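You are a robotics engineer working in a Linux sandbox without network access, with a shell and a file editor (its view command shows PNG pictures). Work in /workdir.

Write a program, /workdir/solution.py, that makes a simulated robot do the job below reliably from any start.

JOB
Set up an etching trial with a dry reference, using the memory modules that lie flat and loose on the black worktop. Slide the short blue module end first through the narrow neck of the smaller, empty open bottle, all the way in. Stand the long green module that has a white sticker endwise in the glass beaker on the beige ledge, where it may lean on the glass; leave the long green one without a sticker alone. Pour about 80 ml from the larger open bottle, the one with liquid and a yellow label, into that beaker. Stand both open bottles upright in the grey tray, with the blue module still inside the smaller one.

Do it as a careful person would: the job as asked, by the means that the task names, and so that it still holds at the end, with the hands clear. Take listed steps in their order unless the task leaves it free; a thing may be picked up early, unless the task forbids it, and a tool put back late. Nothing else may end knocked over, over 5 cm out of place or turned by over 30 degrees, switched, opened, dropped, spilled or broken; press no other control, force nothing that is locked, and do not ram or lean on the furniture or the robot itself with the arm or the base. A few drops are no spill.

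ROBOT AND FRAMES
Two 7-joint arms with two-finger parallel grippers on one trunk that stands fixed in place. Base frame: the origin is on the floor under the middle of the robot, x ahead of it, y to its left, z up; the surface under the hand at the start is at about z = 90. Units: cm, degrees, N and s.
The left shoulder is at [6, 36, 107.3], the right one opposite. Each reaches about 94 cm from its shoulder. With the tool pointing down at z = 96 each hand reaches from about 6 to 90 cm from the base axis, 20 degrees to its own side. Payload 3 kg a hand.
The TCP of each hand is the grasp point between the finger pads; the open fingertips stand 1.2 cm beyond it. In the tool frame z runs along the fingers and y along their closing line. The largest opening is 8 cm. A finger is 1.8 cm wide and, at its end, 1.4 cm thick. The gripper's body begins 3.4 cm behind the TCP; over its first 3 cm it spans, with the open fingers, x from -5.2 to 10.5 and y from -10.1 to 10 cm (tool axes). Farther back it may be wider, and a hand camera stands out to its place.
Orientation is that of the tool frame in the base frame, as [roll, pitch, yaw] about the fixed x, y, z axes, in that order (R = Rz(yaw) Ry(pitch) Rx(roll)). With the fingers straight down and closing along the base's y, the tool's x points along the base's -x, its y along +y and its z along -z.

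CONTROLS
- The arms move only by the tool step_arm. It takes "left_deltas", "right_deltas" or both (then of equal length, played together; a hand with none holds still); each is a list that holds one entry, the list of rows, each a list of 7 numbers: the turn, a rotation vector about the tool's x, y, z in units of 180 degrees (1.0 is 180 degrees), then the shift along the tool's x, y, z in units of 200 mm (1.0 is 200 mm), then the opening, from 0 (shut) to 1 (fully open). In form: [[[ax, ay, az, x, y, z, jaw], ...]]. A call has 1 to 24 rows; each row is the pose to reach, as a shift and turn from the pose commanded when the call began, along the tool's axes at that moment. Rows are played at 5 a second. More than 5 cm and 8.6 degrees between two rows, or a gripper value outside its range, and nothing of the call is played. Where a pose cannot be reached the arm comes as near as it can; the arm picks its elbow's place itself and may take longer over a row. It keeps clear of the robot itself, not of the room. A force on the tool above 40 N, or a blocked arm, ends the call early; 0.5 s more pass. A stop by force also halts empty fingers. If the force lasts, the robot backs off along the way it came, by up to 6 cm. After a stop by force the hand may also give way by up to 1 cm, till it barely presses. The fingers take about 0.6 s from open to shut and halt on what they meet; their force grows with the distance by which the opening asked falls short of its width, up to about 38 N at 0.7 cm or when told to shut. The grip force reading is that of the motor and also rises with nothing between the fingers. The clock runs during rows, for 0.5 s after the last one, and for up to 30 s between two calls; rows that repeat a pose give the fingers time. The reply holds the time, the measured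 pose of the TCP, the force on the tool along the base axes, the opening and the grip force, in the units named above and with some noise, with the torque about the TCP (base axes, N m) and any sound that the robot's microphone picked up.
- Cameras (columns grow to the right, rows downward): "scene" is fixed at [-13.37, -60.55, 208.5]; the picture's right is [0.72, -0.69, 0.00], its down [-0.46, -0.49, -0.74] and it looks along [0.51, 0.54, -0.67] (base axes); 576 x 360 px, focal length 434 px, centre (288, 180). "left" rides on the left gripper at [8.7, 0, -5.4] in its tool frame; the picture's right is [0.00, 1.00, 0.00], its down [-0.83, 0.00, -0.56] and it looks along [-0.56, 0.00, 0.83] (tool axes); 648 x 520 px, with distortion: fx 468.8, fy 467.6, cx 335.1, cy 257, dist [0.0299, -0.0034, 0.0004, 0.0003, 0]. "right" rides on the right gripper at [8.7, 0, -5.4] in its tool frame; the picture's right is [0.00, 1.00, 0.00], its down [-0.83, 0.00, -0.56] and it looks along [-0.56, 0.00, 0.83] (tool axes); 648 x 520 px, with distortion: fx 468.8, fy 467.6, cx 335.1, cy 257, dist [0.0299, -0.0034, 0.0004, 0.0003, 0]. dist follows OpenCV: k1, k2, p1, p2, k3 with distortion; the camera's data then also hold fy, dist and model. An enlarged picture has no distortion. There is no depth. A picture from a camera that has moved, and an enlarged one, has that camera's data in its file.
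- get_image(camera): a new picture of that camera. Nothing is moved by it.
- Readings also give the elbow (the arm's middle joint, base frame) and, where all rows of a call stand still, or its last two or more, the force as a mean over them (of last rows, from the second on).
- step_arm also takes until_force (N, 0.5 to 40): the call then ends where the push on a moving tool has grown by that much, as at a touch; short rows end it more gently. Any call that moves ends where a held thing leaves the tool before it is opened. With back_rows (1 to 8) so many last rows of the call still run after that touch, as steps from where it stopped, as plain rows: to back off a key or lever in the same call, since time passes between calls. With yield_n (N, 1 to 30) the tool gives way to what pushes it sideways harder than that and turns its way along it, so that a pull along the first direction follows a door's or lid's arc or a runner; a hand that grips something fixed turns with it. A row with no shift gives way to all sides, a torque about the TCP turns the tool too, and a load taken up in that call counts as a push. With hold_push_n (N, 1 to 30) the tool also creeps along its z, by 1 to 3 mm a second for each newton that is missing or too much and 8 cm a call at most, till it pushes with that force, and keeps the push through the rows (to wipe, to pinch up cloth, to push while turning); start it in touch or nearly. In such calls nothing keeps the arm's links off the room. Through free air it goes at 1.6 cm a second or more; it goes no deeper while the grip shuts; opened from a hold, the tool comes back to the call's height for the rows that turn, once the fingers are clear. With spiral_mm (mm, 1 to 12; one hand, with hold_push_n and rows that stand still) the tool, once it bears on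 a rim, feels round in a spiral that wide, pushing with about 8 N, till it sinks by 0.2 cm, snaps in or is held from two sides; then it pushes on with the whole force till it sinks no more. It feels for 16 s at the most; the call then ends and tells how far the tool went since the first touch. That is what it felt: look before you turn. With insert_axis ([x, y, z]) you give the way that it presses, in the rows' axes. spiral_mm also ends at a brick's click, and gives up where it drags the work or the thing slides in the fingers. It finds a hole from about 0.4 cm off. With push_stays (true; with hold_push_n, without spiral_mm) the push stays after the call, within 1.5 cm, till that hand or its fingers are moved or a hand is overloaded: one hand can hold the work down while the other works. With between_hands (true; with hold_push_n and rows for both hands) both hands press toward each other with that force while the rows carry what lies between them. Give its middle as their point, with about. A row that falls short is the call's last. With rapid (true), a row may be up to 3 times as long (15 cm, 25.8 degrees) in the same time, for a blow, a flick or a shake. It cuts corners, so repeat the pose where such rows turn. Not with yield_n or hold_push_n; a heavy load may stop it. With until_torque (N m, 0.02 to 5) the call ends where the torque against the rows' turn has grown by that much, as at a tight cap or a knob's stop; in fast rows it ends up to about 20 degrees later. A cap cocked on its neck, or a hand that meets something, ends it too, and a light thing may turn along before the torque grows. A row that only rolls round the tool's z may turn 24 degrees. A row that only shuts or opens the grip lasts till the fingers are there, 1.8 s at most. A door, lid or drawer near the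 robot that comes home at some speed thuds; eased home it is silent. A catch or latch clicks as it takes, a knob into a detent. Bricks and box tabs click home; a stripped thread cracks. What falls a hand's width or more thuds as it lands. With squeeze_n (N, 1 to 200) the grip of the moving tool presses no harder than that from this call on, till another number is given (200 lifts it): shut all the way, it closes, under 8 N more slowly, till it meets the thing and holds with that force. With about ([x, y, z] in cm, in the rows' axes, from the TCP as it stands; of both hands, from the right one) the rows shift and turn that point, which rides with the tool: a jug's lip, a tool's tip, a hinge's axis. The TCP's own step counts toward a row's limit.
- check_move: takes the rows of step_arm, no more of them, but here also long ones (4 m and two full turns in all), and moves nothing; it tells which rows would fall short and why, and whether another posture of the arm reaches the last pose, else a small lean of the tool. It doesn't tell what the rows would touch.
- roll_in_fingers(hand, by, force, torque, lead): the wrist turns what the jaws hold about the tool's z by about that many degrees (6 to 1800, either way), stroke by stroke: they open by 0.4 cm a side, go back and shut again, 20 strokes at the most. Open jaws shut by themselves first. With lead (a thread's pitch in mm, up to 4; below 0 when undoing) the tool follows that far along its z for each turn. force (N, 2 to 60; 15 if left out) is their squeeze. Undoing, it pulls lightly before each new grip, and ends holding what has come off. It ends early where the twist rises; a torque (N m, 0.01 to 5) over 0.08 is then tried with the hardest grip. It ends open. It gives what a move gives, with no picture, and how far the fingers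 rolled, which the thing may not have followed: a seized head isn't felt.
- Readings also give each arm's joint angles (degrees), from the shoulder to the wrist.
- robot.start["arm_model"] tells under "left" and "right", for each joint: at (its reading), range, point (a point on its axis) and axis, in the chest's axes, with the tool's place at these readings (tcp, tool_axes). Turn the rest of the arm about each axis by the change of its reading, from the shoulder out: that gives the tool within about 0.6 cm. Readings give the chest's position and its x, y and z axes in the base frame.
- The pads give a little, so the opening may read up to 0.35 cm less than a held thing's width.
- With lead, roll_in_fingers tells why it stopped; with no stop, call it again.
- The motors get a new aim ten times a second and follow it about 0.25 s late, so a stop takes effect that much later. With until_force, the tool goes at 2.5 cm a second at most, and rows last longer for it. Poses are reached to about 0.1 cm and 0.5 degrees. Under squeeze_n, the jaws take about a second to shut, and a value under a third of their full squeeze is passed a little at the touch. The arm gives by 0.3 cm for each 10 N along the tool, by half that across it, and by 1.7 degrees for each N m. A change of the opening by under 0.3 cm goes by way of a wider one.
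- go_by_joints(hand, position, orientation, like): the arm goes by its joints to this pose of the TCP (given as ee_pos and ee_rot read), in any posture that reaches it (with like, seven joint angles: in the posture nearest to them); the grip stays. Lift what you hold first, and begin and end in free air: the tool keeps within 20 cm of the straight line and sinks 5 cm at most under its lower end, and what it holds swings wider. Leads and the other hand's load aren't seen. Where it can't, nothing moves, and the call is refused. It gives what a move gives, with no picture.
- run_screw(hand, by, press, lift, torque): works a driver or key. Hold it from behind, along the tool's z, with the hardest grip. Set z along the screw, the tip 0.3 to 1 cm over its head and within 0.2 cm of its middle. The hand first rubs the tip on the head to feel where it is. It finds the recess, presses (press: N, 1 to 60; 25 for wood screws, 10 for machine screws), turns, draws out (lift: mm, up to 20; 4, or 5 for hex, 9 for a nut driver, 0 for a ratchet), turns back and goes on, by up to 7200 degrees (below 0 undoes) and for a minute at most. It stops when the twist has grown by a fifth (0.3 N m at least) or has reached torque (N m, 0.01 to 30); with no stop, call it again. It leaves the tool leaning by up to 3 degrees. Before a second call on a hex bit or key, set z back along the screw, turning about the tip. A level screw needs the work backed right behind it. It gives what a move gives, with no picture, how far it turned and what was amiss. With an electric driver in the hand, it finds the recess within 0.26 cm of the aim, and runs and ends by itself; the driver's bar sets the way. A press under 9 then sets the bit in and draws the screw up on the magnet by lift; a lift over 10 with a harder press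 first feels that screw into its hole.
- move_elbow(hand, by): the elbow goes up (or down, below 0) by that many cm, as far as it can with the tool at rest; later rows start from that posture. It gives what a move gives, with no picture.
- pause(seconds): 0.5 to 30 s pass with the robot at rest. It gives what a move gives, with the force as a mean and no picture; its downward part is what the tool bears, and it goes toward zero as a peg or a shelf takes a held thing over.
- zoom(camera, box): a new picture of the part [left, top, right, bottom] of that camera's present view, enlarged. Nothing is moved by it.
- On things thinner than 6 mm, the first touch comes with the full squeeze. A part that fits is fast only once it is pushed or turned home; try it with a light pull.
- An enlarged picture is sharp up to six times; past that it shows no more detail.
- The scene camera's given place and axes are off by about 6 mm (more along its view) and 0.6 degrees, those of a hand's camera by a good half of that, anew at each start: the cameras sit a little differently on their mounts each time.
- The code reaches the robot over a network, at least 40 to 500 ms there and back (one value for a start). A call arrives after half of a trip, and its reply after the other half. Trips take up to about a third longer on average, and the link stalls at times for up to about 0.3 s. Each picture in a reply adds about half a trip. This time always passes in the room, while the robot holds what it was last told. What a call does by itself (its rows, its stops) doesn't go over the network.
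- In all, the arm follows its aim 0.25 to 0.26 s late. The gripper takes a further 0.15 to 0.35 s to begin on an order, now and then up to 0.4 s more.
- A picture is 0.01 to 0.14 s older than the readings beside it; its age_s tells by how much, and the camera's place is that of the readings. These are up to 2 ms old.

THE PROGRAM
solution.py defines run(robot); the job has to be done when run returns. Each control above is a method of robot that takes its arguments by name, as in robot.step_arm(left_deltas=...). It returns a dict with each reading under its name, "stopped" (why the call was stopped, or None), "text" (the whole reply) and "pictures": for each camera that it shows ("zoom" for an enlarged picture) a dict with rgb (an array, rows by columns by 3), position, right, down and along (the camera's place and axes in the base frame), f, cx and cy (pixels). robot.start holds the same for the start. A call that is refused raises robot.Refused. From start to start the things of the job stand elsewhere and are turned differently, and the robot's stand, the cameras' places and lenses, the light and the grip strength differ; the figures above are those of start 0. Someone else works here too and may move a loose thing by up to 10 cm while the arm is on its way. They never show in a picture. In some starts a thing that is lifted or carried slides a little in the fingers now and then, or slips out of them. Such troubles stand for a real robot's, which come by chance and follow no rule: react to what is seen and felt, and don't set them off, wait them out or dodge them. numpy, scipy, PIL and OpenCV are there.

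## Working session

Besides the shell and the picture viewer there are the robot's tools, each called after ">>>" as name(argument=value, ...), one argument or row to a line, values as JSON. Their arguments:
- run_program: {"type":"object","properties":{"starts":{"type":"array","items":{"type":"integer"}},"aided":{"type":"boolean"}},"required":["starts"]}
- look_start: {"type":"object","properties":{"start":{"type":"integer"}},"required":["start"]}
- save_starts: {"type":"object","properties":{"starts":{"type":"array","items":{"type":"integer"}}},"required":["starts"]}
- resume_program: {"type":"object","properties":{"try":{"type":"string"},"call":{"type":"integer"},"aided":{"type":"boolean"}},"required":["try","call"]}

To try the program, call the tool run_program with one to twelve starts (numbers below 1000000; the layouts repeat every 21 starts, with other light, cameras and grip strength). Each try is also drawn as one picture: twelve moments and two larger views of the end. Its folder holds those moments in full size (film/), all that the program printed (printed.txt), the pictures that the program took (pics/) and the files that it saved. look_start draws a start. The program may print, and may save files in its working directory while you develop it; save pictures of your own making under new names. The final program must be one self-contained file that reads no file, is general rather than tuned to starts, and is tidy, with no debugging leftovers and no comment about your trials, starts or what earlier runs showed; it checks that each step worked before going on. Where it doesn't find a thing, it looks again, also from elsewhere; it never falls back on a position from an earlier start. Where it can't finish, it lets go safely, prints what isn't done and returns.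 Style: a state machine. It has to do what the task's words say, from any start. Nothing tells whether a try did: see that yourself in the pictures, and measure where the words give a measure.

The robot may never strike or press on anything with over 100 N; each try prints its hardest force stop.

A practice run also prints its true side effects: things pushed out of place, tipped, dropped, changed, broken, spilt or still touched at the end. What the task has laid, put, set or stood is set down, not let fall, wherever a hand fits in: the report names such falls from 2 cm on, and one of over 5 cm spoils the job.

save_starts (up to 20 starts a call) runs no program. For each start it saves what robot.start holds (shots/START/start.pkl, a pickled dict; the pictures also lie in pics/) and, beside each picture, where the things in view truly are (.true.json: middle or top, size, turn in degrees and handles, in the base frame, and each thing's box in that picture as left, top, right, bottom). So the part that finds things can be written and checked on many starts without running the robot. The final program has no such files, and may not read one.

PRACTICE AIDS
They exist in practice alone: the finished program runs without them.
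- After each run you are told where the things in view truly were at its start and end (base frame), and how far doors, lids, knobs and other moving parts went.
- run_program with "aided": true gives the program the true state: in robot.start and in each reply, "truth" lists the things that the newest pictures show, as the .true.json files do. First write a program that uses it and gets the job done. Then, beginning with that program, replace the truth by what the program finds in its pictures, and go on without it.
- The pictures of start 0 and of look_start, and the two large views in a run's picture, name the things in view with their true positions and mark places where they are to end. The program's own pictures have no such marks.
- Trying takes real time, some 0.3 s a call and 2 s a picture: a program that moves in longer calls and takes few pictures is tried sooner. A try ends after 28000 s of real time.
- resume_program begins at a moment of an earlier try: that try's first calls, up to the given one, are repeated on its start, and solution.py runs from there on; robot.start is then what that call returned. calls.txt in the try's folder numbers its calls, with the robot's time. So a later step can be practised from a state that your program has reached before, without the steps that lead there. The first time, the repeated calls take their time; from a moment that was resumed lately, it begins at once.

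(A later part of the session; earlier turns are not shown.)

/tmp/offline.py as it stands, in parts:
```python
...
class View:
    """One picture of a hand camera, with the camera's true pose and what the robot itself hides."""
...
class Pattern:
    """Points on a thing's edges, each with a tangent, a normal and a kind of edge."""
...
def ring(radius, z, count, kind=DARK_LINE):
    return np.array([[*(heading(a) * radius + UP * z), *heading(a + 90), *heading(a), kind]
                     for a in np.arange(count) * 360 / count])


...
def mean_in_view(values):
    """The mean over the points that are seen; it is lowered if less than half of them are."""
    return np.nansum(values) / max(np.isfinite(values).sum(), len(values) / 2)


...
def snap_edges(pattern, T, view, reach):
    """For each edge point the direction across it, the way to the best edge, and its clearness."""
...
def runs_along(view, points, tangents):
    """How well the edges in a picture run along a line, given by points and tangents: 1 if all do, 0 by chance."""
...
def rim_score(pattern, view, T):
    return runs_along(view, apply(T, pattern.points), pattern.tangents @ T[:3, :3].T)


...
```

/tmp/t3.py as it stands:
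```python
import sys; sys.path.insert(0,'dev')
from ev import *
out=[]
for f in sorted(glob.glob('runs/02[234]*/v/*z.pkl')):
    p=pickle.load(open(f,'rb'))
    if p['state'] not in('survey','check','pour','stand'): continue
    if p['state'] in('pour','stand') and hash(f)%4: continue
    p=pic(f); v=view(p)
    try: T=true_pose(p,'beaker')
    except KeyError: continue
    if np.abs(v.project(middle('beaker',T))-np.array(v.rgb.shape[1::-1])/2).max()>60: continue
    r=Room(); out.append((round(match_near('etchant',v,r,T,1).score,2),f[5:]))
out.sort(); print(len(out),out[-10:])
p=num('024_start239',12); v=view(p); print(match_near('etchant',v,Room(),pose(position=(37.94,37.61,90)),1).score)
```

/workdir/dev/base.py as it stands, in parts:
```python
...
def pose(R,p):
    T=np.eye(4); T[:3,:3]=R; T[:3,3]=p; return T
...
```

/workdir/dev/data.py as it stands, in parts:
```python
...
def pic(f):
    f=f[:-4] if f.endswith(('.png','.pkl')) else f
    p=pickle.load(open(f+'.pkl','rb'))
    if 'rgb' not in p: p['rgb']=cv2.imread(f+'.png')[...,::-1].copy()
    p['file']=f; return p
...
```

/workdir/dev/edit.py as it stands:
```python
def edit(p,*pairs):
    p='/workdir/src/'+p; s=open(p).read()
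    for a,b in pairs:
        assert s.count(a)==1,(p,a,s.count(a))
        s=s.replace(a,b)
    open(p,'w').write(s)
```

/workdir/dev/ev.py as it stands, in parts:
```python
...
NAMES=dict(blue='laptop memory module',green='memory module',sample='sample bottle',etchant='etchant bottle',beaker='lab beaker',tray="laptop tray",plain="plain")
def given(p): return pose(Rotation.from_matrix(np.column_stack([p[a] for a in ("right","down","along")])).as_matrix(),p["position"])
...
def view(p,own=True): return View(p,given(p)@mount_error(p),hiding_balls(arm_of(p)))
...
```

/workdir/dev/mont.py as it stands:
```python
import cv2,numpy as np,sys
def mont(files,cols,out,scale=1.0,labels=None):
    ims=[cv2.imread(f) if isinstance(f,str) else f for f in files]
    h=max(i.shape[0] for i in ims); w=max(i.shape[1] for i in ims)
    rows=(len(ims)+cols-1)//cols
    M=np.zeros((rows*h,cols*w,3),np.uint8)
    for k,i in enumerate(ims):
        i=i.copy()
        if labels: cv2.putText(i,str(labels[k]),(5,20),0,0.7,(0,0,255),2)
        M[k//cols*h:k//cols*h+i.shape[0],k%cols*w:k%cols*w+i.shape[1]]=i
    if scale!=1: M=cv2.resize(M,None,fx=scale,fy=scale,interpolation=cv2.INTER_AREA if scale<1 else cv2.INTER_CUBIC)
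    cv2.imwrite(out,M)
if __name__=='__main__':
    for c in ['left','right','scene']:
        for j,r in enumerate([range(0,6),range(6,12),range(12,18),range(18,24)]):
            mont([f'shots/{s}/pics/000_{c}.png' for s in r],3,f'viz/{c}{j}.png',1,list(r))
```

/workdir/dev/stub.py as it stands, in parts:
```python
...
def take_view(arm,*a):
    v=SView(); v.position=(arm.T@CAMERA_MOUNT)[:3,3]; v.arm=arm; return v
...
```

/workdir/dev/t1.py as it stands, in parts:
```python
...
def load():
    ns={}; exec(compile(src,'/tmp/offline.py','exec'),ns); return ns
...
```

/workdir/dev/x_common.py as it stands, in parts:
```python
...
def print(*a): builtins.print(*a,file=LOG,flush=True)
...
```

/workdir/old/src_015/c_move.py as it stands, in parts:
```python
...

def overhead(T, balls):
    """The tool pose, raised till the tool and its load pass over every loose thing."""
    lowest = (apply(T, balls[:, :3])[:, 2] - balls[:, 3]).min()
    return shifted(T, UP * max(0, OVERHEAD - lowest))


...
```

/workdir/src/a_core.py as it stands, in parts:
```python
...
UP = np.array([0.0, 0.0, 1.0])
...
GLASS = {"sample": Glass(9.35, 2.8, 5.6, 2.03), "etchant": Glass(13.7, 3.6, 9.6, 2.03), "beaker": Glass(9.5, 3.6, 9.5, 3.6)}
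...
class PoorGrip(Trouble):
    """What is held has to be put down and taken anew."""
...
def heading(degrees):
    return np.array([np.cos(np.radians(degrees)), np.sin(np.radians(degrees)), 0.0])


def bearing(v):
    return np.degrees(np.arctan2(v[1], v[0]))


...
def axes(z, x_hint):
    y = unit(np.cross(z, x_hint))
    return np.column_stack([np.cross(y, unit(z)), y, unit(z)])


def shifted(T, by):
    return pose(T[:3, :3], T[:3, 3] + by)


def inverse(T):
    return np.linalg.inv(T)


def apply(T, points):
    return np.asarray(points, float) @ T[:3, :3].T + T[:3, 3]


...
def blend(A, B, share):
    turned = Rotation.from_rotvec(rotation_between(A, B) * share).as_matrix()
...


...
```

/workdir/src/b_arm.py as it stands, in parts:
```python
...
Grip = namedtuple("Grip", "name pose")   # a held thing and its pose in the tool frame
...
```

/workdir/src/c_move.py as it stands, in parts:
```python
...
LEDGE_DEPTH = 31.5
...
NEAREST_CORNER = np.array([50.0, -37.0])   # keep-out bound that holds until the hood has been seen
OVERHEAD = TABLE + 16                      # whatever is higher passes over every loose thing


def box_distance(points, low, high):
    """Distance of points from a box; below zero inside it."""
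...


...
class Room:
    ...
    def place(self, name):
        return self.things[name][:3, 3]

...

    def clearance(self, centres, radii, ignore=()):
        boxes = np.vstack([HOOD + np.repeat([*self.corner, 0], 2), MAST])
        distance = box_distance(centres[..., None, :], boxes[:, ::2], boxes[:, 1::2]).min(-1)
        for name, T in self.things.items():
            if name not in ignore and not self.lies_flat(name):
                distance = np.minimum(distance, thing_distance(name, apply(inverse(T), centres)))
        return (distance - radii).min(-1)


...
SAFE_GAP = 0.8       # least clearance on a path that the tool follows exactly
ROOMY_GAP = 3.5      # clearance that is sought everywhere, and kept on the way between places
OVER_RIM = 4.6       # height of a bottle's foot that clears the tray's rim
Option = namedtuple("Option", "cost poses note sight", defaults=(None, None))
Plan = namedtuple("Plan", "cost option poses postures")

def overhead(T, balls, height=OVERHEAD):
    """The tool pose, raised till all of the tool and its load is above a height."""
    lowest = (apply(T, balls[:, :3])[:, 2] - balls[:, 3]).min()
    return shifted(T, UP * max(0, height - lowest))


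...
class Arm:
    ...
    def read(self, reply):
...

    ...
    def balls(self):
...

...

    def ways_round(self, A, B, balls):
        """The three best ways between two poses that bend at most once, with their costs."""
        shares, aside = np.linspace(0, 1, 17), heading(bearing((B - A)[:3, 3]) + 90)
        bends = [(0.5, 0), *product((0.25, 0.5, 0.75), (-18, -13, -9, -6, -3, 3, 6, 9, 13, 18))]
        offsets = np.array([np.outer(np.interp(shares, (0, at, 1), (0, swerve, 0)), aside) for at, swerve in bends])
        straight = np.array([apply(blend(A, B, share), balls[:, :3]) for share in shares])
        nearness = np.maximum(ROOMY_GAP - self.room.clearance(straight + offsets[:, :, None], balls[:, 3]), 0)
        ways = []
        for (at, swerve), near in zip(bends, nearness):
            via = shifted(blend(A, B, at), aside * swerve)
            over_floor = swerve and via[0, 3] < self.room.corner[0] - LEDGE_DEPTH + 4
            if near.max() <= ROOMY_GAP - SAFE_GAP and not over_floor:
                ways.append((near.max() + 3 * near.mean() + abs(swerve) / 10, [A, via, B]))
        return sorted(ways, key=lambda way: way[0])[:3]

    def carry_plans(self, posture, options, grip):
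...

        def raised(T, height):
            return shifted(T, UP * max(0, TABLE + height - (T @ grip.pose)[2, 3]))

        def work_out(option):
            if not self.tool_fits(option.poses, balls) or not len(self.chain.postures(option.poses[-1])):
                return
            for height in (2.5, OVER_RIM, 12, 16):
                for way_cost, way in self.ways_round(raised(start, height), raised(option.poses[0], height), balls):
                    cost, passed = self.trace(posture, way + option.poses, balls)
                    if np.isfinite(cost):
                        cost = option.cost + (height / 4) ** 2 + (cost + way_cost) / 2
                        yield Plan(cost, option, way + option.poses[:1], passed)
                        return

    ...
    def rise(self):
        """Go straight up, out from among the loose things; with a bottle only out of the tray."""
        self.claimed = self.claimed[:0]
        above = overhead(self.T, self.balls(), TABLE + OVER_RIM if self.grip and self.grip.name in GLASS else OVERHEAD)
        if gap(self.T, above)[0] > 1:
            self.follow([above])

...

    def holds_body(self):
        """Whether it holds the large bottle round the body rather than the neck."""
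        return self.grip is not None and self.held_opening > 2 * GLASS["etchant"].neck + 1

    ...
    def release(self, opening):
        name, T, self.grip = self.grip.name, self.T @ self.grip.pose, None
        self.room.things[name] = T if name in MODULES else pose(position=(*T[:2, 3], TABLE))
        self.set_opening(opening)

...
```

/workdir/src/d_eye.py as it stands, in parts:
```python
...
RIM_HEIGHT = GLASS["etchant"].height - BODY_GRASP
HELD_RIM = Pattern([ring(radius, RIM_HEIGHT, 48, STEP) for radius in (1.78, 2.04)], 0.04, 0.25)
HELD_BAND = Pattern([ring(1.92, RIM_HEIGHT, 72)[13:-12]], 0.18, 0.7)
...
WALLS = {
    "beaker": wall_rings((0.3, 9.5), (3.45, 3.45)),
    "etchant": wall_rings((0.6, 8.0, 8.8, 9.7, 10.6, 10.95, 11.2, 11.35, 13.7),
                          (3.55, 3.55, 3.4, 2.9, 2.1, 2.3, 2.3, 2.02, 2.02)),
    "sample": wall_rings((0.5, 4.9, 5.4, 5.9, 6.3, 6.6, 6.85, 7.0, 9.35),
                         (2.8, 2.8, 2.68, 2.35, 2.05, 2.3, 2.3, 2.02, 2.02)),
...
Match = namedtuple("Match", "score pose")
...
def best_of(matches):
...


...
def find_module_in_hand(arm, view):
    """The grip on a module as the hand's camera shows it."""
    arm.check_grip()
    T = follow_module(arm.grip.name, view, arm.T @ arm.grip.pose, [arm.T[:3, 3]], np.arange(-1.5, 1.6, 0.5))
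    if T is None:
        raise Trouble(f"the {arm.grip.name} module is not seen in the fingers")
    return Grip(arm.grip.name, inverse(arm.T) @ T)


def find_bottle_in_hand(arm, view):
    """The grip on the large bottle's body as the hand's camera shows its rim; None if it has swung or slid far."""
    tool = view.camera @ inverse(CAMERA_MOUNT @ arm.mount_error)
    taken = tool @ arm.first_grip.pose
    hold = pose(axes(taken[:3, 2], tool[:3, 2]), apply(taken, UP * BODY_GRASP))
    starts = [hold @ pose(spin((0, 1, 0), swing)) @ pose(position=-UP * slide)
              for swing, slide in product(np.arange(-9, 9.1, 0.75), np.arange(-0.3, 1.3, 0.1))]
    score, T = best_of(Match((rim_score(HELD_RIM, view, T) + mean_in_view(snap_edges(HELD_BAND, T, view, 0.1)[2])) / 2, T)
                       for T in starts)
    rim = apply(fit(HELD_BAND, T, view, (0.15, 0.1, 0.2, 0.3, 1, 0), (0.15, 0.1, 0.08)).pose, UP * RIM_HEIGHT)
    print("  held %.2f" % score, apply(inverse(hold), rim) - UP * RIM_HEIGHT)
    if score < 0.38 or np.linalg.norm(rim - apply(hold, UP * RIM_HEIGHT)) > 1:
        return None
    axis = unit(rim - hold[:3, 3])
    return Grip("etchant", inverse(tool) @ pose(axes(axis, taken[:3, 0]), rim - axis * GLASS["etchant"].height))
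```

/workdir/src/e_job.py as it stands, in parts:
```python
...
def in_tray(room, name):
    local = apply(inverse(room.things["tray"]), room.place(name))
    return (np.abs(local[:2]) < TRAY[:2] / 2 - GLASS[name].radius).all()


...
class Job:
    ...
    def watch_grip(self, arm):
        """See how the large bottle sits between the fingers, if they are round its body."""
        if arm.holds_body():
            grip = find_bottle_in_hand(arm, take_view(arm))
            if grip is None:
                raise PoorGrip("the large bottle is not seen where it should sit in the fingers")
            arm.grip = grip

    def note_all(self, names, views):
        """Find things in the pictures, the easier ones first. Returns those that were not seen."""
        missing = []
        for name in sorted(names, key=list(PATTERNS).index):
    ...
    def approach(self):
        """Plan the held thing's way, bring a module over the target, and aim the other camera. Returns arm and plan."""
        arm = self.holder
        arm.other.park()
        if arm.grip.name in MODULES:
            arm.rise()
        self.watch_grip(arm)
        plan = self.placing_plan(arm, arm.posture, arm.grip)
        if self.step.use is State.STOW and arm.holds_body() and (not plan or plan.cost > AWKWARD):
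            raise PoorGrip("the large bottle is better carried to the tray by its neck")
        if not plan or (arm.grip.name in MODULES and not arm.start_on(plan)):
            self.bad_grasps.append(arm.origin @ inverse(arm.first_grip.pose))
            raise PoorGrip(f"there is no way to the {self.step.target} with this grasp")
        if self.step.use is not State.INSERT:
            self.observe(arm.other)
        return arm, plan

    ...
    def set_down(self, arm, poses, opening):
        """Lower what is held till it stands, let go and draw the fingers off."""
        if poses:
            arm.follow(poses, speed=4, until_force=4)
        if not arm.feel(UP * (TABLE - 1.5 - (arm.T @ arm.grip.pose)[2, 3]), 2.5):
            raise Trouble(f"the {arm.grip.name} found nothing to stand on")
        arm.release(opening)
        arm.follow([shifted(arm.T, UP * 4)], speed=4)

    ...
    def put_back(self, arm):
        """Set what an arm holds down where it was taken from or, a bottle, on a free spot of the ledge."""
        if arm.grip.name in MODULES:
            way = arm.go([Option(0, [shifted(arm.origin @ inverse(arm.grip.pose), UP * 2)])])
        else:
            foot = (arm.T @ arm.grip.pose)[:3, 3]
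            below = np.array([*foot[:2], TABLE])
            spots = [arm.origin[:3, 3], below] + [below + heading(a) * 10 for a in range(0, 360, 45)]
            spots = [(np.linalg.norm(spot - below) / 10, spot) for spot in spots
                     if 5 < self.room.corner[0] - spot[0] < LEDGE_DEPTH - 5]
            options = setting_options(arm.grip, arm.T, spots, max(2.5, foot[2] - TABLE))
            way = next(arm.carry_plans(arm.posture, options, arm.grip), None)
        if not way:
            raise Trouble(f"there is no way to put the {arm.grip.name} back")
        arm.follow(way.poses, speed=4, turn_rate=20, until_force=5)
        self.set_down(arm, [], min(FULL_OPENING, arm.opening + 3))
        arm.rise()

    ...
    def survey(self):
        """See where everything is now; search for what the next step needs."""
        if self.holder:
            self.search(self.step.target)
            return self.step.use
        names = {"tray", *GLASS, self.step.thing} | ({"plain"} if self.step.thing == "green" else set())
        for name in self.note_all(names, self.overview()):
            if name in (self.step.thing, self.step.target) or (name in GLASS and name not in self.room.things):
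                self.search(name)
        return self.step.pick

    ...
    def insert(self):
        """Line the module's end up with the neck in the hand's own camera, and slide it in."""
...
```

```bash
cd /workdir; cp -r src old/src_027; cat > dev/neck1.py <<'E'
exec(open('/workdir/dev/ev.py').read())
SRC={'028_start348':('027_start348','sample'),'029_start345':('027_start345','etchant'),'030_start311':('026_start311','sample'),'031_start318':('026_start318','sample')}
def cases():
    for run,(src_,name) in SRC.items():
        ps=[pic(f) for f in sorted(glob.glob(f'/workdir/runs/{run}/v/*.png'))]; side=ps[0]['side']
        old=[pickle.load(open(f,'rb')) for f in sorted(glob.glob(f'/workdir/runs/{src_}/v/*.pkl'))]
        mount=[o['mount'] for o in old if o['side']==side][-1]
        g=[o['grips'][side] for o in old if o['grips'][side] and o['grips'][side][0]==name and inverse(o['grips'][side][1])[2,3]>8][0]
        for p in ps:
            if p['opening']<2: continue
            T=p['T'][side]
            fingers = [(x, s * (p['opening'] / 2 + 0.7 + max(0, -z)), z) for x in (-0.4, 0.3) for s in (1, -1) for z in (0.6, 0, -0.8, -1.6)]
            v=View(p,given(p)@mount,np.c_[apply(T, fingers), np.full(len(fingers), 0.75)])
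            t=p['truth'][NAMES[name]]; B=T@g[1]
            yield p,v,name,Grip(*g),mount,B,(np.array(t['centre'])-apply(B,UP*GLASS[name].height/2))
def outl(name,view,T):
    eye, wall = apply(inverse(T),view.position), WALLS[name]
    radii, heights = wall[:, 0, 0], wall[:, 0, 2]
    rays = wall[..., None, :3] - eye
    crossings = eye[:2] + rays[..., :2] * ((heights - eye[2]) / (rays[..., 2] + 1e-6))[..., None]
    outline = wall[(np.linalg.norm(crossings, axis=-1) > radii - 0.015).all(-1)]
    return runs_along(view, apply(T,outline[:, :3]), outline[:, 3:6]@T[:3,:3].T)
if __name__=='__main__':
  np.set_printoptions(precision=0,linewidth=220)
  for k,(p,v,name,g,mount,B,e) in enumerate(cases()):
    if k%2: continue
    print(p['file'][-24:],'true',e.round(2).tolist())
    S=np.arange(-0.3,2.35,0.1); H=GLASS[name].height
    R=[shifted(B,UP*(H-RIM_HEIGHT-s)) for s in S]
    band=Pattern([ring(1.92, RIM_HEIGHT, 72)], 0.18, 0.7)
    for lab,vals in (('rim',[rim_score(HELD_RIM,v,T) for T in R]),('band',[mean_in_view(snap_edges(band,T,v,0.1)[2]) for T in R]),('out',[outl(name,v,shifted(B,-UP*s)) for s in S])):
        print('   %4s'%lab,' '.join('%3d'%(100*x) for x in vals),'| %.1f'%S[np.argmax(vals)])
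E
OMP_NUM_THREADS=1 timeout 500 python -u dev/neck1.py
```

```text
/028_start348/v/000_neck true [0.16, 0.21, -1.94]
    rim  11   4   8   9   9  12  14  18  19  19  20  23  29  36  43  56  65  71  85  86  81  64  53  49  42  34  28 | 1.6
   band  12  12  12  14  12  11  13  11  12  17  19  19  21  22  25  27  27  35  50  62  61  50  37  23  18  17  16 | 1.6
    out  34  33  36  36  38  39  39  40  41  40  40  39  39  38  37  36  37  42  55  59  60  59  58  57  51  47  46 | 1.7
/028_start348/v/002_neck true [-0.01, 0.07, -0.07]
    rim  42  55  60  71  77  75  54  50  47  44  37  19  13   6   8  11  11   9  10  13  12  14  31  39  36  41  44 | 0.1
   band   9  29  37  46  47  48  47  34  25  20  11   9   7   6   9   6   7   4   4   6   5   5   8   8  11  15  11 | 0.2
    out  80  84  83  83  80  79  77  76  75  71  70  68  67  67  65  63  62  59  59  58  55  54  52  50  47  48  49 | -0.2
/028_start348/v/004_neck true [0.03, 0.17, -0.72]
    rim  10  23  27  33  42  51  66  78  78  75  58  50  47  41  33  20  18  16  13  16  20  20  20  22  23  26  28 | 0.4
   band  12  13  12  13  22  32  30  38  41  43  41  32  18  10   6   6   4   4   4   4   4   4   5   6   7   9   7 | 0.6
    out  63  61  63  65  67  70  73  71  70  70  70  69  68  67  64  62  60  58  57  55  55  54  53  52  50  48  47 | 0.3
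/028_start348/v/006_neck true [-0.02, 0.17, -1.14]
    rim  -2   0  -1   2   9  18  29  35  45  51  58  65  71  82  81  72  55  48  40  33  28  21  18  15  15  19  21 | 1.0
   band  12  12  12  10   9  15  12  11  10  12  20  30  56  54  58  59  44  24  18  13  10  10   8   7   8  10  10 | 1.2
    out  62  62  61  63  65  66  68  69  70  73  74  73  73  73  72  72  71  70  65  60  57  55  54  52  51  50  50 | 0.7
/028_start348/v/008_neck true [0.01, 0.19, -1.59]
    rim   5   7   8   5   7  15  19  24  29  33  39  47  57  63  68  81  88  85  72  58  54  47  38  36  27  22  18 | 1.3
   band  16  16  18  17  17  17  17  21  19  20  18  22  28  34  34  55  65  68  61  38  24  18  15  13  13  13  13 | 1.4
    out  46  47  46  49  50  50  51  51  52  53  52  52  53  52  52  56  58  58  59  58  57  53  50  48  47  45  44 | 1.5
/029_start345/v/001_neck true [0.24, 0.27, -0.14]
    rim  12  29  50  53  52  34  35  16   7  -2 -10 -11 -13 -14 -17 -18 -20 -19 -15 -14 -10  -9  -2  12  23  29  36 | 0.0
   band   6   9  23  29  32  26  21  15   6   7   9   8   4   3   3   3   3   2   3   5   8   9  10   7   4   3   2 | 0.1
    out  63  64  67  69  70  70  69  69  65  62  59  56  51  51  52  51  51  50  52  51  52  51  51  51  52  52  56 | 0.1
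/029_start345/v/003_neck true [0.13, 0.2, -0.56]
    rim -12  -5   0   2  19  34  38  56  52  44  20  10  -4 -13 -14 -17 -14 -15 -19 -24 -27 -25 -26 -21 -15 -11  -7 | 0.4
   band   3   3   5   6   7  12  20  32  28  30  20  14  11   8   5   5   4   4   6   4   6   5   7   6   7   6   9 | 0.4
    out  56  58  60  61  61  63  64  66  68  70  69  65  55  54  54  52  53  53  54  53  52  50  50  51  50  49  50 | 0.6
/029_start345/v/007_neck true [0.1, 0.16, -1.6]
    rim -11  -7  -3  -4   1   8  10   9   6  11   8  13  17  21  28  32  45  64  62  61  35  17  -2  -9 -13 -16 -15 | 1.4
   band  14  15  11   6   6   7  11  13  17  17  15  13  13  14  15  16  18  32  28  31  31  23  17  13  12  11   8 | 1.4
    out  47  45  43  42  42  43  45  45  47  47  47  48  51  54  57  60  61  70  71  73  72  70  60  57  55  55  55 | 1.6
/030_start311/v/000_neck true [0.0, 0.1, -0.07]
    rim  80  85  86  87  87  86  85  81  81  83  83  82  82  80  80  81  81  81  80  82  82  85  87  87  87  86  85 | 2.0
   band  49  48  50  50  51  50  50  50  48  44  41  38  32  31  27  29  28  27  24  24  23  26  23  22  21  18  16 | 0.1
    out  68  69  68  70  71  71  71  70  71  71  71  71  70  69  68  68  69  68  67  66  65  64  63  61  60  59  59 | 0.5
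/030_start311/v/002_neck true [-0.03, 0.14, -0.08]
    rim  79  80  81  82  83  83  83  83  83  85  85  85  84  84  82  82  82  82  81  85  84  84  83  81  80  80  79 | 0.7
   band  34  33  33  27  27  27  27  29  25  20  19  17  17  16  15  16  15  13  14  14  14  15  14  14  13  12  16 | -0.3
    out  33  34  34  34  34  33  32  31  29  28  26  25  25  24  22  21  18  19  20  19  19  20  20  21  21  20  20 | -0.1
/030_start311/v/004_neck true [0.02, 0.3, -0.44]
    rim  67  71  76  80  82  85  87  87  87  86  86  83  82  80  77  76  77  75  73  72  71  77  79  80  80  79  79 | 0.4
   band   6   4   8   9  13  11  14  14  18  17  15  12  12  11  11  12  13  14  14  14  15  19  20  29  36  34  33 | 2.1
    out   0   1   2   3   5   6   6   7   9   8   8   9   9  10   7   8  10  11  13  12  12  13  14  16  15  16  16 | 2.3
/030_start311/v/006_neck true [0.05, 0.29, -0.96]
    rim  62  64  67  73  74  76  79  82  84  84  85  85  87  87  87  84  84  84  84  84  84  81  78  72  67  73  77 | 1.0
   band  34  27  23  23  20  14   9  12  18  16  18  18  18  19  18  15  12  10  11   8   8  13  11  14  12  13  12 | -0.3
    out   4   4   5   6   8   9  10  12  14  13  15  17  18  19  17  18  19  17  17  16  17  18  16  19  20  21  22 | 2.3
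/030_start311/v/008_neck true [-0.01, 0.24, -1.56]
    rim  56  57  60  67  68  72  74  75  76  75  76  79  81  81  83  86  87  89  89  89  85  82  81  79  79  78  76 | 1.6
   band  32  31  32  33  31  29  24  21  20  17   7   3   9  17  22  24  24  23  23  20  16  13  15  13  14  12  14 | 0.0
    out   0   0   0   1   2   2   2   2   2   0   0   0   1   4   2   3   4   9  11  12  15  16  16  18  19  19  18 | 2.2
/031_start318/v/001_neck true [0.07, -0.05, -0.04]
    rim  -4   5  19  32  43  26  25  16   2  -4  -8  -8  -7  -7 -11 -15 -17 -10  -1  -1   0   1   0   5  11  13  15 | 0.1
   band   0   0  25  39  43  32  17  14   8   8   5   4   5   5   4   4   5   6   6   7   6   5   6   6   7   7   9 | 0.1
    out  71  73  76  76  75  79  79  78  70  66  61  58  54  54  52  48  45  44  43  43  41  41  40  40  40  40  37 | 0.3
/031_start318/v/003_neck true [0.01, -0.17, -0.43]
    rim -22 -17  -7  16  28  49  51  58  33  26  11   1  -3 -10 -12 -18 -22 -23 -19 -21 -16 -15  -9  -5   1   3  10 | 0.4
   band   1   1   1   2   4  34  35  36  28  12   9   7   5   5   7   6   4   3   2   1   3   5   5   6   5   7   9 | 0.4
    out  66  67  70  70  71  72  74  75  73  69  65  63  60  56  54  51  44  42  43  41  39  38  38  40  40  41  41 | 0.4
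/031_start318/v/005_neck true [0.07, -0.15, -0.89]
    rim -24 -30 -35 -34 -28 -21  -6  11  38  48  61  65  61  38  20   7  -7 -13 -12 -20 -20 -25 -25 -24 -19  -9 -11 | 0.8
   band   3   4   3   2   4   6   7   7   6   6  23  35  37  35  17   7   5   4   5   5   4   2   2   1   2   2   3 | 0.9
    out  57  57  59  59  60  62  67  69  72  73  74  77  77  77  70  64  58  53  52  51  50  47  45  44  44  44  43 | 0.9
```

```bash
cd /workdir; grep -v -E '^  [0-9]+ go_b' runs/027_start344/log.txt | cut -c1-170 | sed -n 1,75p; cat dev/scen.py | head -60; cat dev/t3.py; ls runs/027_start344/v | grep png | tr '\n' ' '
```

```text
LAYOUT 8
== orient real 0
  1 get_image left
  2 get_image right
  3 get_image left
  4 get_image right
== survey real 12
  8 get_image left
  9 get_image right
  10 zoom left
  find tray 0.90 0.96 [36.01  9.31]
  11 zoom left
  find etchant 0.86 0.96 [37.68 37.81]
  12 zoom left
  find beaker 0.83 0.84 [51.72  2.76]
  13 zoom right
  find sample 0.74 0.98 [ 44.93 -19.24]
  14 zoom right
  find blue 0.88 0.99 [63.76 -0.71]
== pick_module real 84
  23 get_image left
  near blue 0.95 [-0.16 -0.08 -0.08]
  24 step l  t 45.5  [62.72, -3.49, 94.55] F [0.9, -0.2, 0.5] open 4.59 q [26, 51, 31, 68, -60, 98, -46]  
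  25 get_image left
  near blue 0.98 [-0.09 -0.01  0.21]
  26 step l  t 47.1  [62.59, -3.54, 92.47] F [-0.4, 0.5, 0.1] open 4.59 q [26, 54, 33, 68, -62, 98, -44]  
  27 step l {'until_force': 2.0} t 51.0 STOP stopped in row 17 (left hand): the force on the tool changed by as much as was asked; the commanded pose now lies on the row'
  28 step l  t 52.6  [62.55, -3.51, 91.86] F [0.8, -0.2, 0.8] open 2.89 q [26, 54, 33, 69, -62, 98, -44]  
  29 step l  t 54.3  [62.6, -3.56, 93.88] F [-0.9, -0.2, -0.7] open 2.89 q [26, 52, 33, 68, -61, 99, -45]  
  30 get_image left
  module 0.93 [-0.25 -0.17 -0.11] [1.11 2.08 1.96]
  31 step l  t 56.6  [62.57, -3.61, 108.62] F [0.7, 0.1, -0.6] open 2.89 q [29, 46, 32, 58, -59, 110, -56]  
  34 get_image left
  module 0.98 [-0.09  0.06 -0.08] [-0.66 -3.46 -1.53]
  36 step l  t 67.2  [37.57, -6.02, 100.64] F [0.2, 0.3, -0.2] open 2.88 q [33, 30, 6, 93, 34, 109, -145]  
  37 step l  t 69.1  [37.57, -6.01, 100.64] F [-0.1, -0.1, -0.1] open 8.03 q [33, 30, 6, 93, 34, 109, -145]  
  38 pause {'seconds': 2} t 71.7 L [-0.03, 0.14, 0.01] 8.03 R [0.0, 0.01, -0.04] 8.0 real 2.7
  39 step l  t 73.7  [37.66, -6.01, 113.56] F [0.2, 0.7, 0.3] open 8.03 q [30, 24, 9, 85, 38, 121, -136]  
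== survey real 176
  44 get_image left
  45 get_image right
  still tray 0.90 0.04
  still etchant 0.86 0.04
  still beaker 0.82 0.05
  still sample 0.73 0.07
  46 zoom right
  find green 0.92 0.97 [64.65  1.26]
  47 zoom right
  find plain 1.00 1.00 [68.35  3.54]
== pick_module real 245
  57 get_image right
  near green 0.89 [-0.03  0.16 -0.06]
  58 step r  t 122.1  [63.53, -4.31, 94.73] F [-0.4, -0.1, -0.9] open 4.58 q [16, 22, 9, 115, 67, 35, 70]  
  59 get_image right
  near green 0.94 [ 0.03 -0.03 -0.01]
  60 step r  t 123.9  [63.45, -4.33, 92.34] F [0.2, 0.0, -0.1] open 4.58 q [16, 24, 10, 115, 70, 34, 66]  
  61 step r {'until_force': 2.0} t 129.1 STOP stopped in row 23 (right hand): the force on the tool changed by as much as was asked; the commanded pose now lies on the ro
  62 step r  t 130.7  [63.5, -4.3, 91.51] F [0.4, 0.0, 1.0] open 3.02 q [16, 25, 10, 114, 71, 33, 65]  
  63 step r  t 132.4  [63.44, -4.2, 93.52] F [-0.1, 0.0, -0.3] open 3.02 q [16, 23, 10, 115, 69, 34, 68]  
  64 get_image right
  module 0.95 [-0.05 -0.01  0.01] [-1.01 -0.86 -0.16]
  65 step r  t 134.7  [63.46, -4.25, 108.28] F [0.2, -0.2, 0.3] open 3.02 q [16, 10, 7, 113, 55, 44, 87]  
  68 get_image right
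  module 0.97 [ 0.03  0.03 -0.35] [0.18 3.37 0.15]
  70 step r  t 148.2  [59.05, -20.72, 102.27] F [-0.9, 0.1, -0.6] open 3.02 q [-10, -4, 26, 137, 144, 20, -149]  
  71 step r  t 149.9  [59.06, -20.68, 102.24] F [0.2, -0.2, -0.1] open 7.97 q [-9, -4, 27, 137, 144, 20, -149]  
  72 pause {'seconds': 2} t 152.4 L [-0.15, -0.14, 0.04] 8.03 R [-0.09, -0.01, -0.07] 7.97 real 2.4
  73 step r  t 154.2  [58.99, -20.66, 113.42] F [1.0, 1.0, -0.6] open 7.97 q [-2, -15, 23, 136, 115, 12, -114]  
== orient real 344
  74 get_image left
  75 get_image right
  82 get_image left
  83 get_image right
== survey real 366
  88 get_image left

def flip(job):
    arm=job.holder; name=arm.grip.name; arm.rise(); other=arm.other
    o=arm.go([Option(0,[end_down(arm.grip,np.array([38.,0,112]),f)]) for f in (75,90,105,255,270,285)])
    arm.grip=find_module_in_hand(arm,take_view(arm)); arm.claimed=arm.claimed[:0]
    M=arm.T@arm.grip.pose; c=M[:3,3]
    spots=[np.r_[job.room.corner+(dx,dy),TABLE] for dx in ((-8,-16,-24) if name=='blue' else (-2,2,6)) for dy in range(20,50,4)]
    spots.sort(key=lambda s:-job.room.clearance((s+UP*5)[None,None],np.ones(1))[0]*0-min(np.linalg.norm(s[:2]-T[:2,3]) for T in job.room.things.values()))
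    options=[Option(k/2+h/3+(30-abs(lean))/10,[end_down(arm.grip,spot+UP*h,f,lean)]) for k,spot in enumerate(spots[:4]) for h in (1,3,5) for f in range(0,360,30) for lean in (-30,-20,20,30)]
    options=[o for o in options if (o.poses[0]@arm.grip.pose)[2,2]<-0.1]
    o=arm.go(options); arm.follow(o.poses); arm.release(8); arm.weigh(2); arm.rise()
    spot=job.room.place(name)*(1,1,0)+UP*TABLE
    job.room.things[name]=pose(position=spot)


LAYOUTS={0: [48.7, 22.3], 1: [31.7, 20.1], 2: [27.1, 19.3], 3: [40.7, 20.9], 4: [27.7, 16.7], 5: [39.5, 36.6], 6: [51.5, 22.7], 7: [42.7, 24.6], 8: [37.7, 37.9], 9: [40.6, 17.3], 10: [44.7, 35.2], 11: [37.3, 25.7], 12: [35.8, 27.8], 13: [48.8, 24.3], 14: [36.0, 30.1], 15: [52.7, 19.5], 16: [45.9, 14.6], 17: [43.7, 28.7], 18: [37.0, 26.2], 19: [46.1, 19.8], 20: [27.1, 28.7]}
def displace(job,name,rng):
    T=job.room.things[name]
    for _ in range(200):
        d=heading(rng.uniform(0,360))*rng.uniform(3,10); p=T[:3,3]+d; c=job.room.corner; r=8 if name=='tray' else 4
        ok=(-4<p[0]-c[0]<9) if name in MODULES else (r<c[0]-p[0]<31.5-r and p[1]>c[1]+12)
        if ok and (name in MODULES or job.room.clearance((p+UP*2)[None,None]+UP*4,np.array([r+1.]),[name,'green'] if name=='beaker' else [name])[0]>-3.5) and all(np.linalg.norm((p-S[:3,3])[:2])>r+5 for k,S in job.room.things.items() if k!=name and k in GLASS and name not in MODULES):
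            job.note(name,pose(spin(UP,rng.uniform(-15,15)*(name not in GLASS))@T[:3,:3],p)); print('DISPLACED',name,d); return
def run(robot):
    global SPY,JOB
    SPY=Spy(robot); JOB=job=Job(SPY); e=np.array(SPY.truth['etchant bottle']['centre'][:2])
    layout=min(LAYOUTS,key=lambda n:np.linalg.norm(e-LAYOUTS[n])); print('LAYOUT',layout); rng=np.random.default_rng(layout); done=set()
    try:
        if layout in FLIP:
            job.orient()
            for k in range(2):
                job.survey(); job.pick_module(); flip(job); job.todo.pop(0)
            job.todo=list(STEPS)
        if layout in MOVED:
            def wrap_(meth,which):
                f=getattr(job,meth)
                def g():
                    key=(len(job.todo),which)
                    if key not in done: done.add(key); displace(job,getattr(job.step,which),rng)
                    return f()
                setattr(job,meth,g)
            for m in ('pick_module','pick_bottle'): wrap_(m,'thing')
            for m in ('insert','stand','pour','stow'): wrap_(m,'target')
        job.run()
    except Exception: print(traceback.format_exc())
    print('END real %.0f'%(time.time()-SPY.t0))
FLIP=(0,8); MOVED=(1,5,14,18)
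import sys; sys.path.insert(0,'/workdir/dev')
import t1, numpy as np
def ed(f):
    ns=f.ns; init=ns['Job'].__init__
    def i(self,robot):
        init(self,robot); self.todo=list(ns['STEPS'][2:]); b=ns['true_pose']('beaker')[:3,3]; away=ns['bearing'](b-self.left.chain.shoulder)
        self.room.things['green']=ns['pose'](ns['axes'](ns['slope'](away+180,30),ns['slope'](away,60)),b+ns['heading'](away)*.8+ns['UP']*6.3)
    ns['Job'].__init__=i
if __name__=='__main__':
    for n in sys.argv[1:]: t1.one(int(n),False,ed)
001_orient_l.png 002_orient_r.png 003_orient_l.png 004_orient_r.png 008_survey_l.png 009_survey_r.png 010_survey_lz.png 011_survey_lz.png 012_survey_lz.png 013_survey_rz.png 014_survey_rz.png 023_pick_module_l.png 025_pick_module_l.png 030_pick_module_l.png 034_pick_module_l.png 044_survey_l.png 045_survey_r.png 046_survey_rz.png 047_survey_rz.png 057_pick_module_r.png 059_pick_module_r.png 064_pick_module_r.png 068_pick_module_r.png 074_orient_l.png 075_orient_r.png 082_orient_l.png 083_orient_r.png 088_survey_l.png 089_survey_r.png 090_survey_lz.png 101_survey_r.png 102_survey_l.png 103_survey_lz.png 114_survey_l.png 115_survey_r.png 116_survey_lz.png 126_survey_l.png 127_survey_r.png 138_survey_l.png 139_survey_r.png 149_survey_l.png 150_survey_r.png 161_survey_r.png 162_survey_l.png 
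```

```bash
cd /workdir; grep -v -E '^  [0-9]+ go_b' runs/027_start344/log.txt | cut -c1-170 | sed -n 75,105p; python - <<'E'
import sys,glob; sys.path.insert(0,'/workdir/dev')
from mont import mont
d='/workdir/runs/027_start344/v/'
mont([d+'089_survey_r.png',d+'090_survey_lz.png'],2,'/workdir/viz/m344.png',1)
E
cat dev/t1.py
```

```text
  88 get_image left
  89 get_image right
  still tray 0.89 0.02
  still etchant 0.85 0.02
  still beaker 0.82 0.07
  still sample 0.73 0.06
  still blue 0.36 11.79
  90 zoom left
  find blue 0.96 0.98 [41.93 -5.88]
== pick_module real 456
PICK_MODULE: there is no way to take the blue
== recover real 469
== survey real 469
  101 get_image right
  102 get_image left
  still tray 0.91 0.24
  still etchant 0.84 0.12
  still beaker 0.83 0.15
  still sample 0.74 0.08
  still blue 1.00 0.15
  103 zoom left
  find blue 0.99 0.99 [41.81 -6.08]
== pick_module real 574
PICK_MODULE: there is no way to take the blue
== recover real 588
== survey real 588
  114 get_image left
  115 get_image right
  still tray 0.90 0.09
  still etchant 0.85 0.05
  still beaker 0.84 0.04
import sys,time,io,contextlib; sys.path.insert(0,'/workdir/dev')
from fake import Fake
import numpy as np
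src=''.join(open('/workdir/'+f).read() for f in 'src/a_core.py src/b_arm.py src/c_move.py src/d_eye.py dev/stub.py src/e_job.py dev/spy.py'.split())
open('/tmp/offline.py','w').write(src)
def load():
    ns={}; exec(compile(src,'/tmp/offline.py','exec'),ns); return ns
def one(n,verbose=False,edit=None):
    ns=load(); out=[]; full=[]
    def pr(*a):
        l=' '.join(str(x) for x in a); full.append(l)
        if l.startswith('=='):
            if a[1] not in('survey','orient','check'): out.append('|'+a[1][:2])
        elif 'POSTURE' in l: pass
        elif not l.startswith(' ') and not l.startswith('Done') and not l.startswith('At '): out.append('<'+l[-200:]+'>')
    ns['print']=pr
    claim=ns['Arm'].claim
    def cl(self,plan):
        if len(plan.option.poses)>1 and (self.grip or sys._getframe(1).f_code.co_name=='start_on') and not (self.grip and self.grip.name in ns['MODULES'] and sys._getframe(1).f_code.co_name!='start_on'):
            T=plan.option.poses[-1 if ns['STATE'][0]!='pour' else 0]; c=self.clearance(plan.postures,self.balls(),['sample','beaker','etchant']).min()
            h=(plan.poses[0]@self.grip.pose)[2,3]-90 if self.grip and self.grip.name in ns['GLASS'] else None
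            out.append('%s c%.1f y%d p%d%s%s s%d'%(self.side[0],plan.cost,ns['bearing'](T[:3,2] if T[2,2]>-.99 else T[:3,0]),np.degrees(np.arcsin(-T[2,2].clip(-1,1))).round(),' tw%d'%plan.option.note[1] if ns['STATE'][0]=='pour' else '',' h%.0f'%h if h else '',self.chain.slack(plan.postures).min()))
        claim(self,plan)
    ns['Arm'].claim=cl
    f=Fake(ns,n)
    if edit: edit(f)
    ns['run'](f)
    print(n,' '.join(out),'go',sum('go_b' in l for l in full))
    if verbose: print('\n'.join(full))
    return ns
if __name__=='__main__':
    for n in sys.argv[1:]:
        if n!='v': one(int(n),'v' in sys.argv)
```

View /workdir/viz/m344.png

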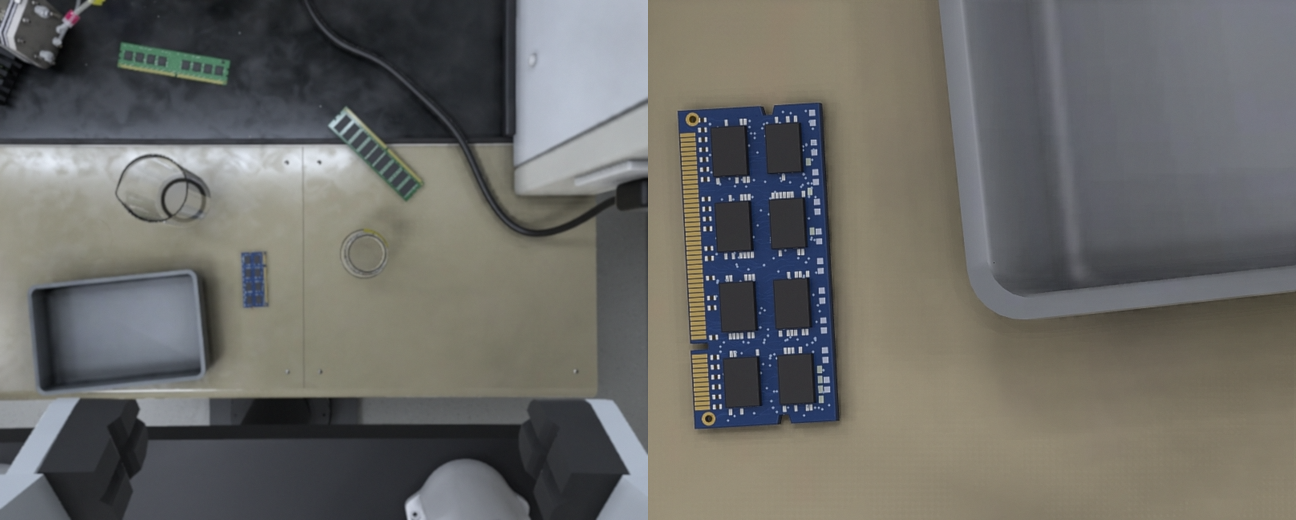

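```bash
cd /workdir; cat dev/edit.py; cat dev/stub.py; cat > /tmp/ed1.py <<'E'
import sys; sys.path.insert(0,'/workdir/dev')
from edit import edit
edit('c_move.py',
('''OVERHEAD = TABLE + 16                      # whatever is higher passes over every loose thing
''','''OVERHEAD = TABLE + 16                      # whatever is higher passes over every loose thing
# The heights of a carried bottle's foot. It clears the tray's rim even if it has slid to the fingertips.
OVER_LEDGE, OVER_RIM = 2.5, 5.7
'''),
('''    def clearance(self, centres, radii, ignore=()):
        boxes''','''    def tray_distance(self, points):
        """How far points are from the tray, seen from above; below zero over it."""
        return box_distance(apply(inverse(self.things["tray"]), points)[..., :2], -TRAY[:2] / 2, TRAY[:2] / 2)

    def lift_needed(self, name, feet):
        """How far a carried bottle has to be raised, when its foot is at these places."""
        beside = self.tray_distance(feet) - GLASS[name].radius - 2
        return np.maximum(TABLE + np.clip(OVER_RIM - beside, OVER_LEDGE, OVER_RIM) - feet[..., 2], 0)

    def clearance(self, centres, radii, ignore=()):
        boxes'''),
('''OVER_RIM = 4.6       # height of a bottle's foot that clears the tray's rim
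''',''),
('''def overhead(T, balls, height=OVERHEAD):
    """The tool pose, raised till all of the tool and its load is above a height."""
    lowest = (apply(T, balls[:, :3])[:, 2] - balls[:, 3]).min()
    return shifted(T, UP * max(0, height - lowest))''','''def overhead(T, balls):
    """The tool pose, raised till all of the tool and its load passes over the loose things."""
    lowest = (apply(T, balls[:, :3])[:, 2] - balls[:, 3]).min()
    return shifted(T, UP * max(0, OVERHEAD - lowest))'''),
('''    def ways_round(self, A, B, balls):
        """The three best ways between two poses that bend at most once, with their costs."""
        shares, aside = np.linspace(0, 1, 17), heading(bearing((B - A)[:3, 3]) + 90)
        bends = [(0.5, 0), *product((0.25, 0.5, 0.75), (-18, -13, -9, -6, -3, 3, 6, 9, 13, 18))]
        offsets = np.array([np.outer(np.interp(shares, (0, at, 1), (0, swerve, 0)), aside) for at, swerve in bends])
        straight = np.array([apply(blend(A, B, share), balls[:, :3]) for share in shares])
        nearness = np.maximum(ROOMY_GAP - self.room.clearance(straight + offsets[:, :, None], balls[:, 3]), 0)
        ways = []
        for (at, swerve), near in zip(bends, nearness):
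            via = shifted(blend(A, B, at), aside * swerve)
            over_floor = swerve and via[0, 3] < self.room.corner[0] - LEDGE_DEPTH + 4
            if near.max() <= ROOMY_GAP - SAFE_GAP and not over_floor:
                ways.append((near.max() + 3 * near.mean() + abs(swerve) / 10, [A, via, B]))
        return sorted(ways, key=lambda way: way[0])[:3]
''','''    def ways_round(self, A, B, grip, balls):
        """A bottle's three best ways between two tool poses that bend at most once, with their costs."""
        shares, aside = np.linspace(0, 1, 17), heading(bearing((B - A)[:3, 3]) + 90)
        straight = np.array([blend(A, B, share) for share in shares])
        bends = [(0.5, 0), *product((0.25, 0.5, 0.75), (-18, -13, -9, -6, -3, 3, 6, 9, 13, 18))]
        offsets = np.array([np.outer(np.interp(shares, (0, at, 1), (0, swerve, 0)), aside) for at, swerve in bends])
        feet = (straight @ grip.pose)[:, :3, 3] + offsets
        offsets[..., 2] = self.room.lift_needed(grip.name, feet)
        centres = np.array([apply(T, balls[:, :3]) for T in straight]) + offsets[:, :, None]
        nearness = np.maximum(ROOMY_GAP - self.room.clearance(centres, balls[:, 3]), 0)
        ways = []
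        for (at, swerve), near, offset, foot in zip(bends, nearness, offsets, feet):
            over_floor = swerve and np.interp(at, shares, foot[:, 0]) < self.room.corner[0] - LEDGE_DEPTH + 4
            if near.max() <= ROOMY_GAP - SAFE_GAP and not over_floor:
                cost = near.max() + 3 * near.mean() + abs(swerve) / 10 + offset[:, 2].mean()
                ways.append((cost, [shifted(T, by) for T, by in zip(straight, offset)]))
        return sorted(ways, key=lambda way: way[0])[:3]
'''),
('''            for height in (2.5, OVER_RIM, 12, 16):
                for way_cost, way in self.ways_round(raised(start, height), raised(option.poses[0], height), balls):
''','''            for height in (OVER_LEDGE, 12, 16):
                ends = at_height(start, height), at_height(option.poses[0], height)
                for way_cost, way in self.ways_round(*ends, grip, balls):
'''),
('''        def raised(T, height):
            return shifted(T, UP * max(0, TABLE + height - (T @ grip.pose)[2, 3]))
''','''        def at_height(T, height):
            return shifted(T, UP * (TABLE + height - (T @ grip.pose)[2, 3]))
'''),
('''        above = overhead(self.T, self.balls(), TABLE + OVER_RIM if self.grip and self.grip.name in GLASS else OVERHEAD)
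        if gap''','''        if self.holds_bottle():
            above = shifted(self.T, UP * self.room.lift_needed(self.grip.name, self.load()[:3, 3]))
        else:
            above = overhead(self.T, self.balls())
        if gap'''),
('''with a bottle only out of the tray."""''','''with a bottle only as high as it is carried."""'''),
('''    def holds_body(self):''','''    def load(self):
        """The pose of what it holds."""
        return self.T @ self.grip.pose

    def holds_bottle(self):
        return self.grip is not None and self.grip.name in BOTTLES

    def holds_body(self):'''),
('self.grip.name, self.T @ self.grip.pose, None','self.grip.name, self.load(), None'),
)
edit('d_eye.py',
('''def find_bottle_in_hand(arm, view):''','''def held_rim_score(view, T):
    return (rim_score(HELD_RIM, view, T) + mean_in_view(snap_edges(HELD_BAND, T, view, 0.1)[2])) / 2


def hangs_by_fingertips(arm, view):
    """Whether the rim of a bottle that is held by its neck shows much lower than where it was taken."""
    slides, level = np.arange(-0.3, 2.3, 0.1), GLASS[arm.grip.name].height - RIM_HEIGHT
    hold = pose(axes(UP, -arm.T[:3, 0]), apply(arm.load(), UP * level))
    scores = np.array([held_rim_score(view, shifted(hold, -UP * slide)) for slide in slides])
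    print("  neck %.2f %.2f" % (scores[slides > 1].max(), scores[slides < 0.6].max()))
    return scores[slides > 1].max() > scores[slides < 0.6].max() + 0.2


def find_bottle_in_hand(arm, view):'''),
('''    score, T = best_of(Match((rim_score(HELD_RIM, view, T) + mean_in_view(snap_edges(HELD_BAND, T, view, 0.1)[2])) / 2, T)
                       for T in starts)
''','''    score, T = best_of(Match(held_rim_score(view, T), T) for T in starts)
'''),
('view, arm.T @ arm.grip.pose, [arm.T','view, arm.load(), [arm.T'),
)
edit('e_job.py',
('''    local = apply(inverse(room.things["tray"]), room.place(name))
    return (np.abs(local[:2]) < TRAY[:2] / 2 - GLASS[name].radius).all()
''','''    return room.tray_distance(room.place(name)) < -GLASS[name].radius
'''),
('''        """See how the large bottle sits between the fingers, if they are round its body."""''','''        """See how a bottle sits between the fingers. One that has slid far is taken anew, unless it has arrived."""'''),
('''            arm.grip = grip

    def note_all''','''            arm.grip = grip
        elif self.room.tray_distance(arm.load()[:3, 3]) > 0 and hangs_by_fingertips(arm, take_view(arm)):
            raise PoorGrip(f"the {arm.grip.name} bottle has slid to the fingertips")

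    def note_all'''),
('''        if arm.grip.name in MODULES:
            arm.rise()
        self.watch_grip(arm)
''','''        if arm.holds_bottle():
            self.watch_grip(arm)
        else:
            arm.rise()
'''),
('''(name in GLASS and name not in self.room.things)''','''(name != "plain" and name not in self.room.things)'''),
('''max(2.5, foot[2] - TABLE))''','''OVER_LEDGE)'''),
('''            foot = (arm.T @ arm.grip.pose)[:3, 3]
            below = np.array([*foot[:2], TABLE])
''','''            below = np.array([*arm.load()[:2, 3], TABLE])
'''),
)
s=open('/workdir/src/e_job.py').read()
s=s.replace('(arm.T @ arm.grip.pose)','arm.load()').replace('arm.T @ arm.grip.pose','arm.load()')
open('/workdir/src/e_job.py','w').write(s)
E
python /tmp/ed1.py; grep -n "arm.load()" src/e_job.py
```

```text
def edit(p,*pairs):
    p='/workdir/src/'+p; s=open(p).read()
    for a,b in pairs:
        assert s.count(a)==1,(p,a,s.count(a))
        s=s.replace(a,b)
    open(p,'w').write(s)


NAMES=dict(blue='laptop memory module',green='memory module',sample='sample bottle',etchant='etchant bottle',beaker='lab beaker',tray='laptop tray',plain='plain')
class SView: pass
def take_view(arm,*a):
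    v=SView(); v.position=(arm.T@CAMERA_MOUNT)[:3,3]; v.arm=arm; return v
def calibrate(arm): arm.lens=True
def true_pose(name):
    if name=='plain': return pose(spin(UP,-99),[*(find_corner(0)+(10.1,42.2)),90.1])
    t=SPY.truth[NAMES[name]]; c=np.array(t['centre'],float)
    if name in GLASS: return pose(position=[c[0],c[1],t['foot_top_z'][0]])
    if name=='tray': return pose(spin(UP,t['yaw']),[c[0],c[1],TABLE])
    return pose(spin(UP,t['yaw']),c)
def find_corner(views): return np.array(SPY.truth['column stand']['centre'][:2])-[98.9,21.9]+[63.2,-43.5]
def find(name,views,room): return true_pose(name)
def find_near(name,view,room): return true_pose(name)
def follow_module(name,view,expected,pivots,slides):
    if name=='green' and not view.arm.grip:
        up=expected[:3,3]-foot_of(name,expected); R=pose(spin(np.cross(UP,up),8)); A=pose(position=pivots[-1])
        return shifted(A@R@inverse(A)@expected,-UP*0.55)
    return expected
def find_neck(name,view,room): return true_pose(name)
def find_bottle_in_hand(arm,view): return arm.grip
261:        elif self.room.tray_distance(arm.load()[:3, 3]) > 0 and hangs_by_fingertips(arm, take_view(arm)):
406:        if not arm.feel(UP * (TABLE - 1.5 - arm.load()[2, 3]), 2.5):
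413:        name, T = arm.grip.name, arm.load()
433:            below = np.array([*arm.load()[:2, 3], TABLE])
503:            error = (aim - arm.T)[:3, 3] @ arm.load()[:3, :3]
590:            reached = np.degrees(np.arccos(min(1, arm.load()[2, 2])))
```

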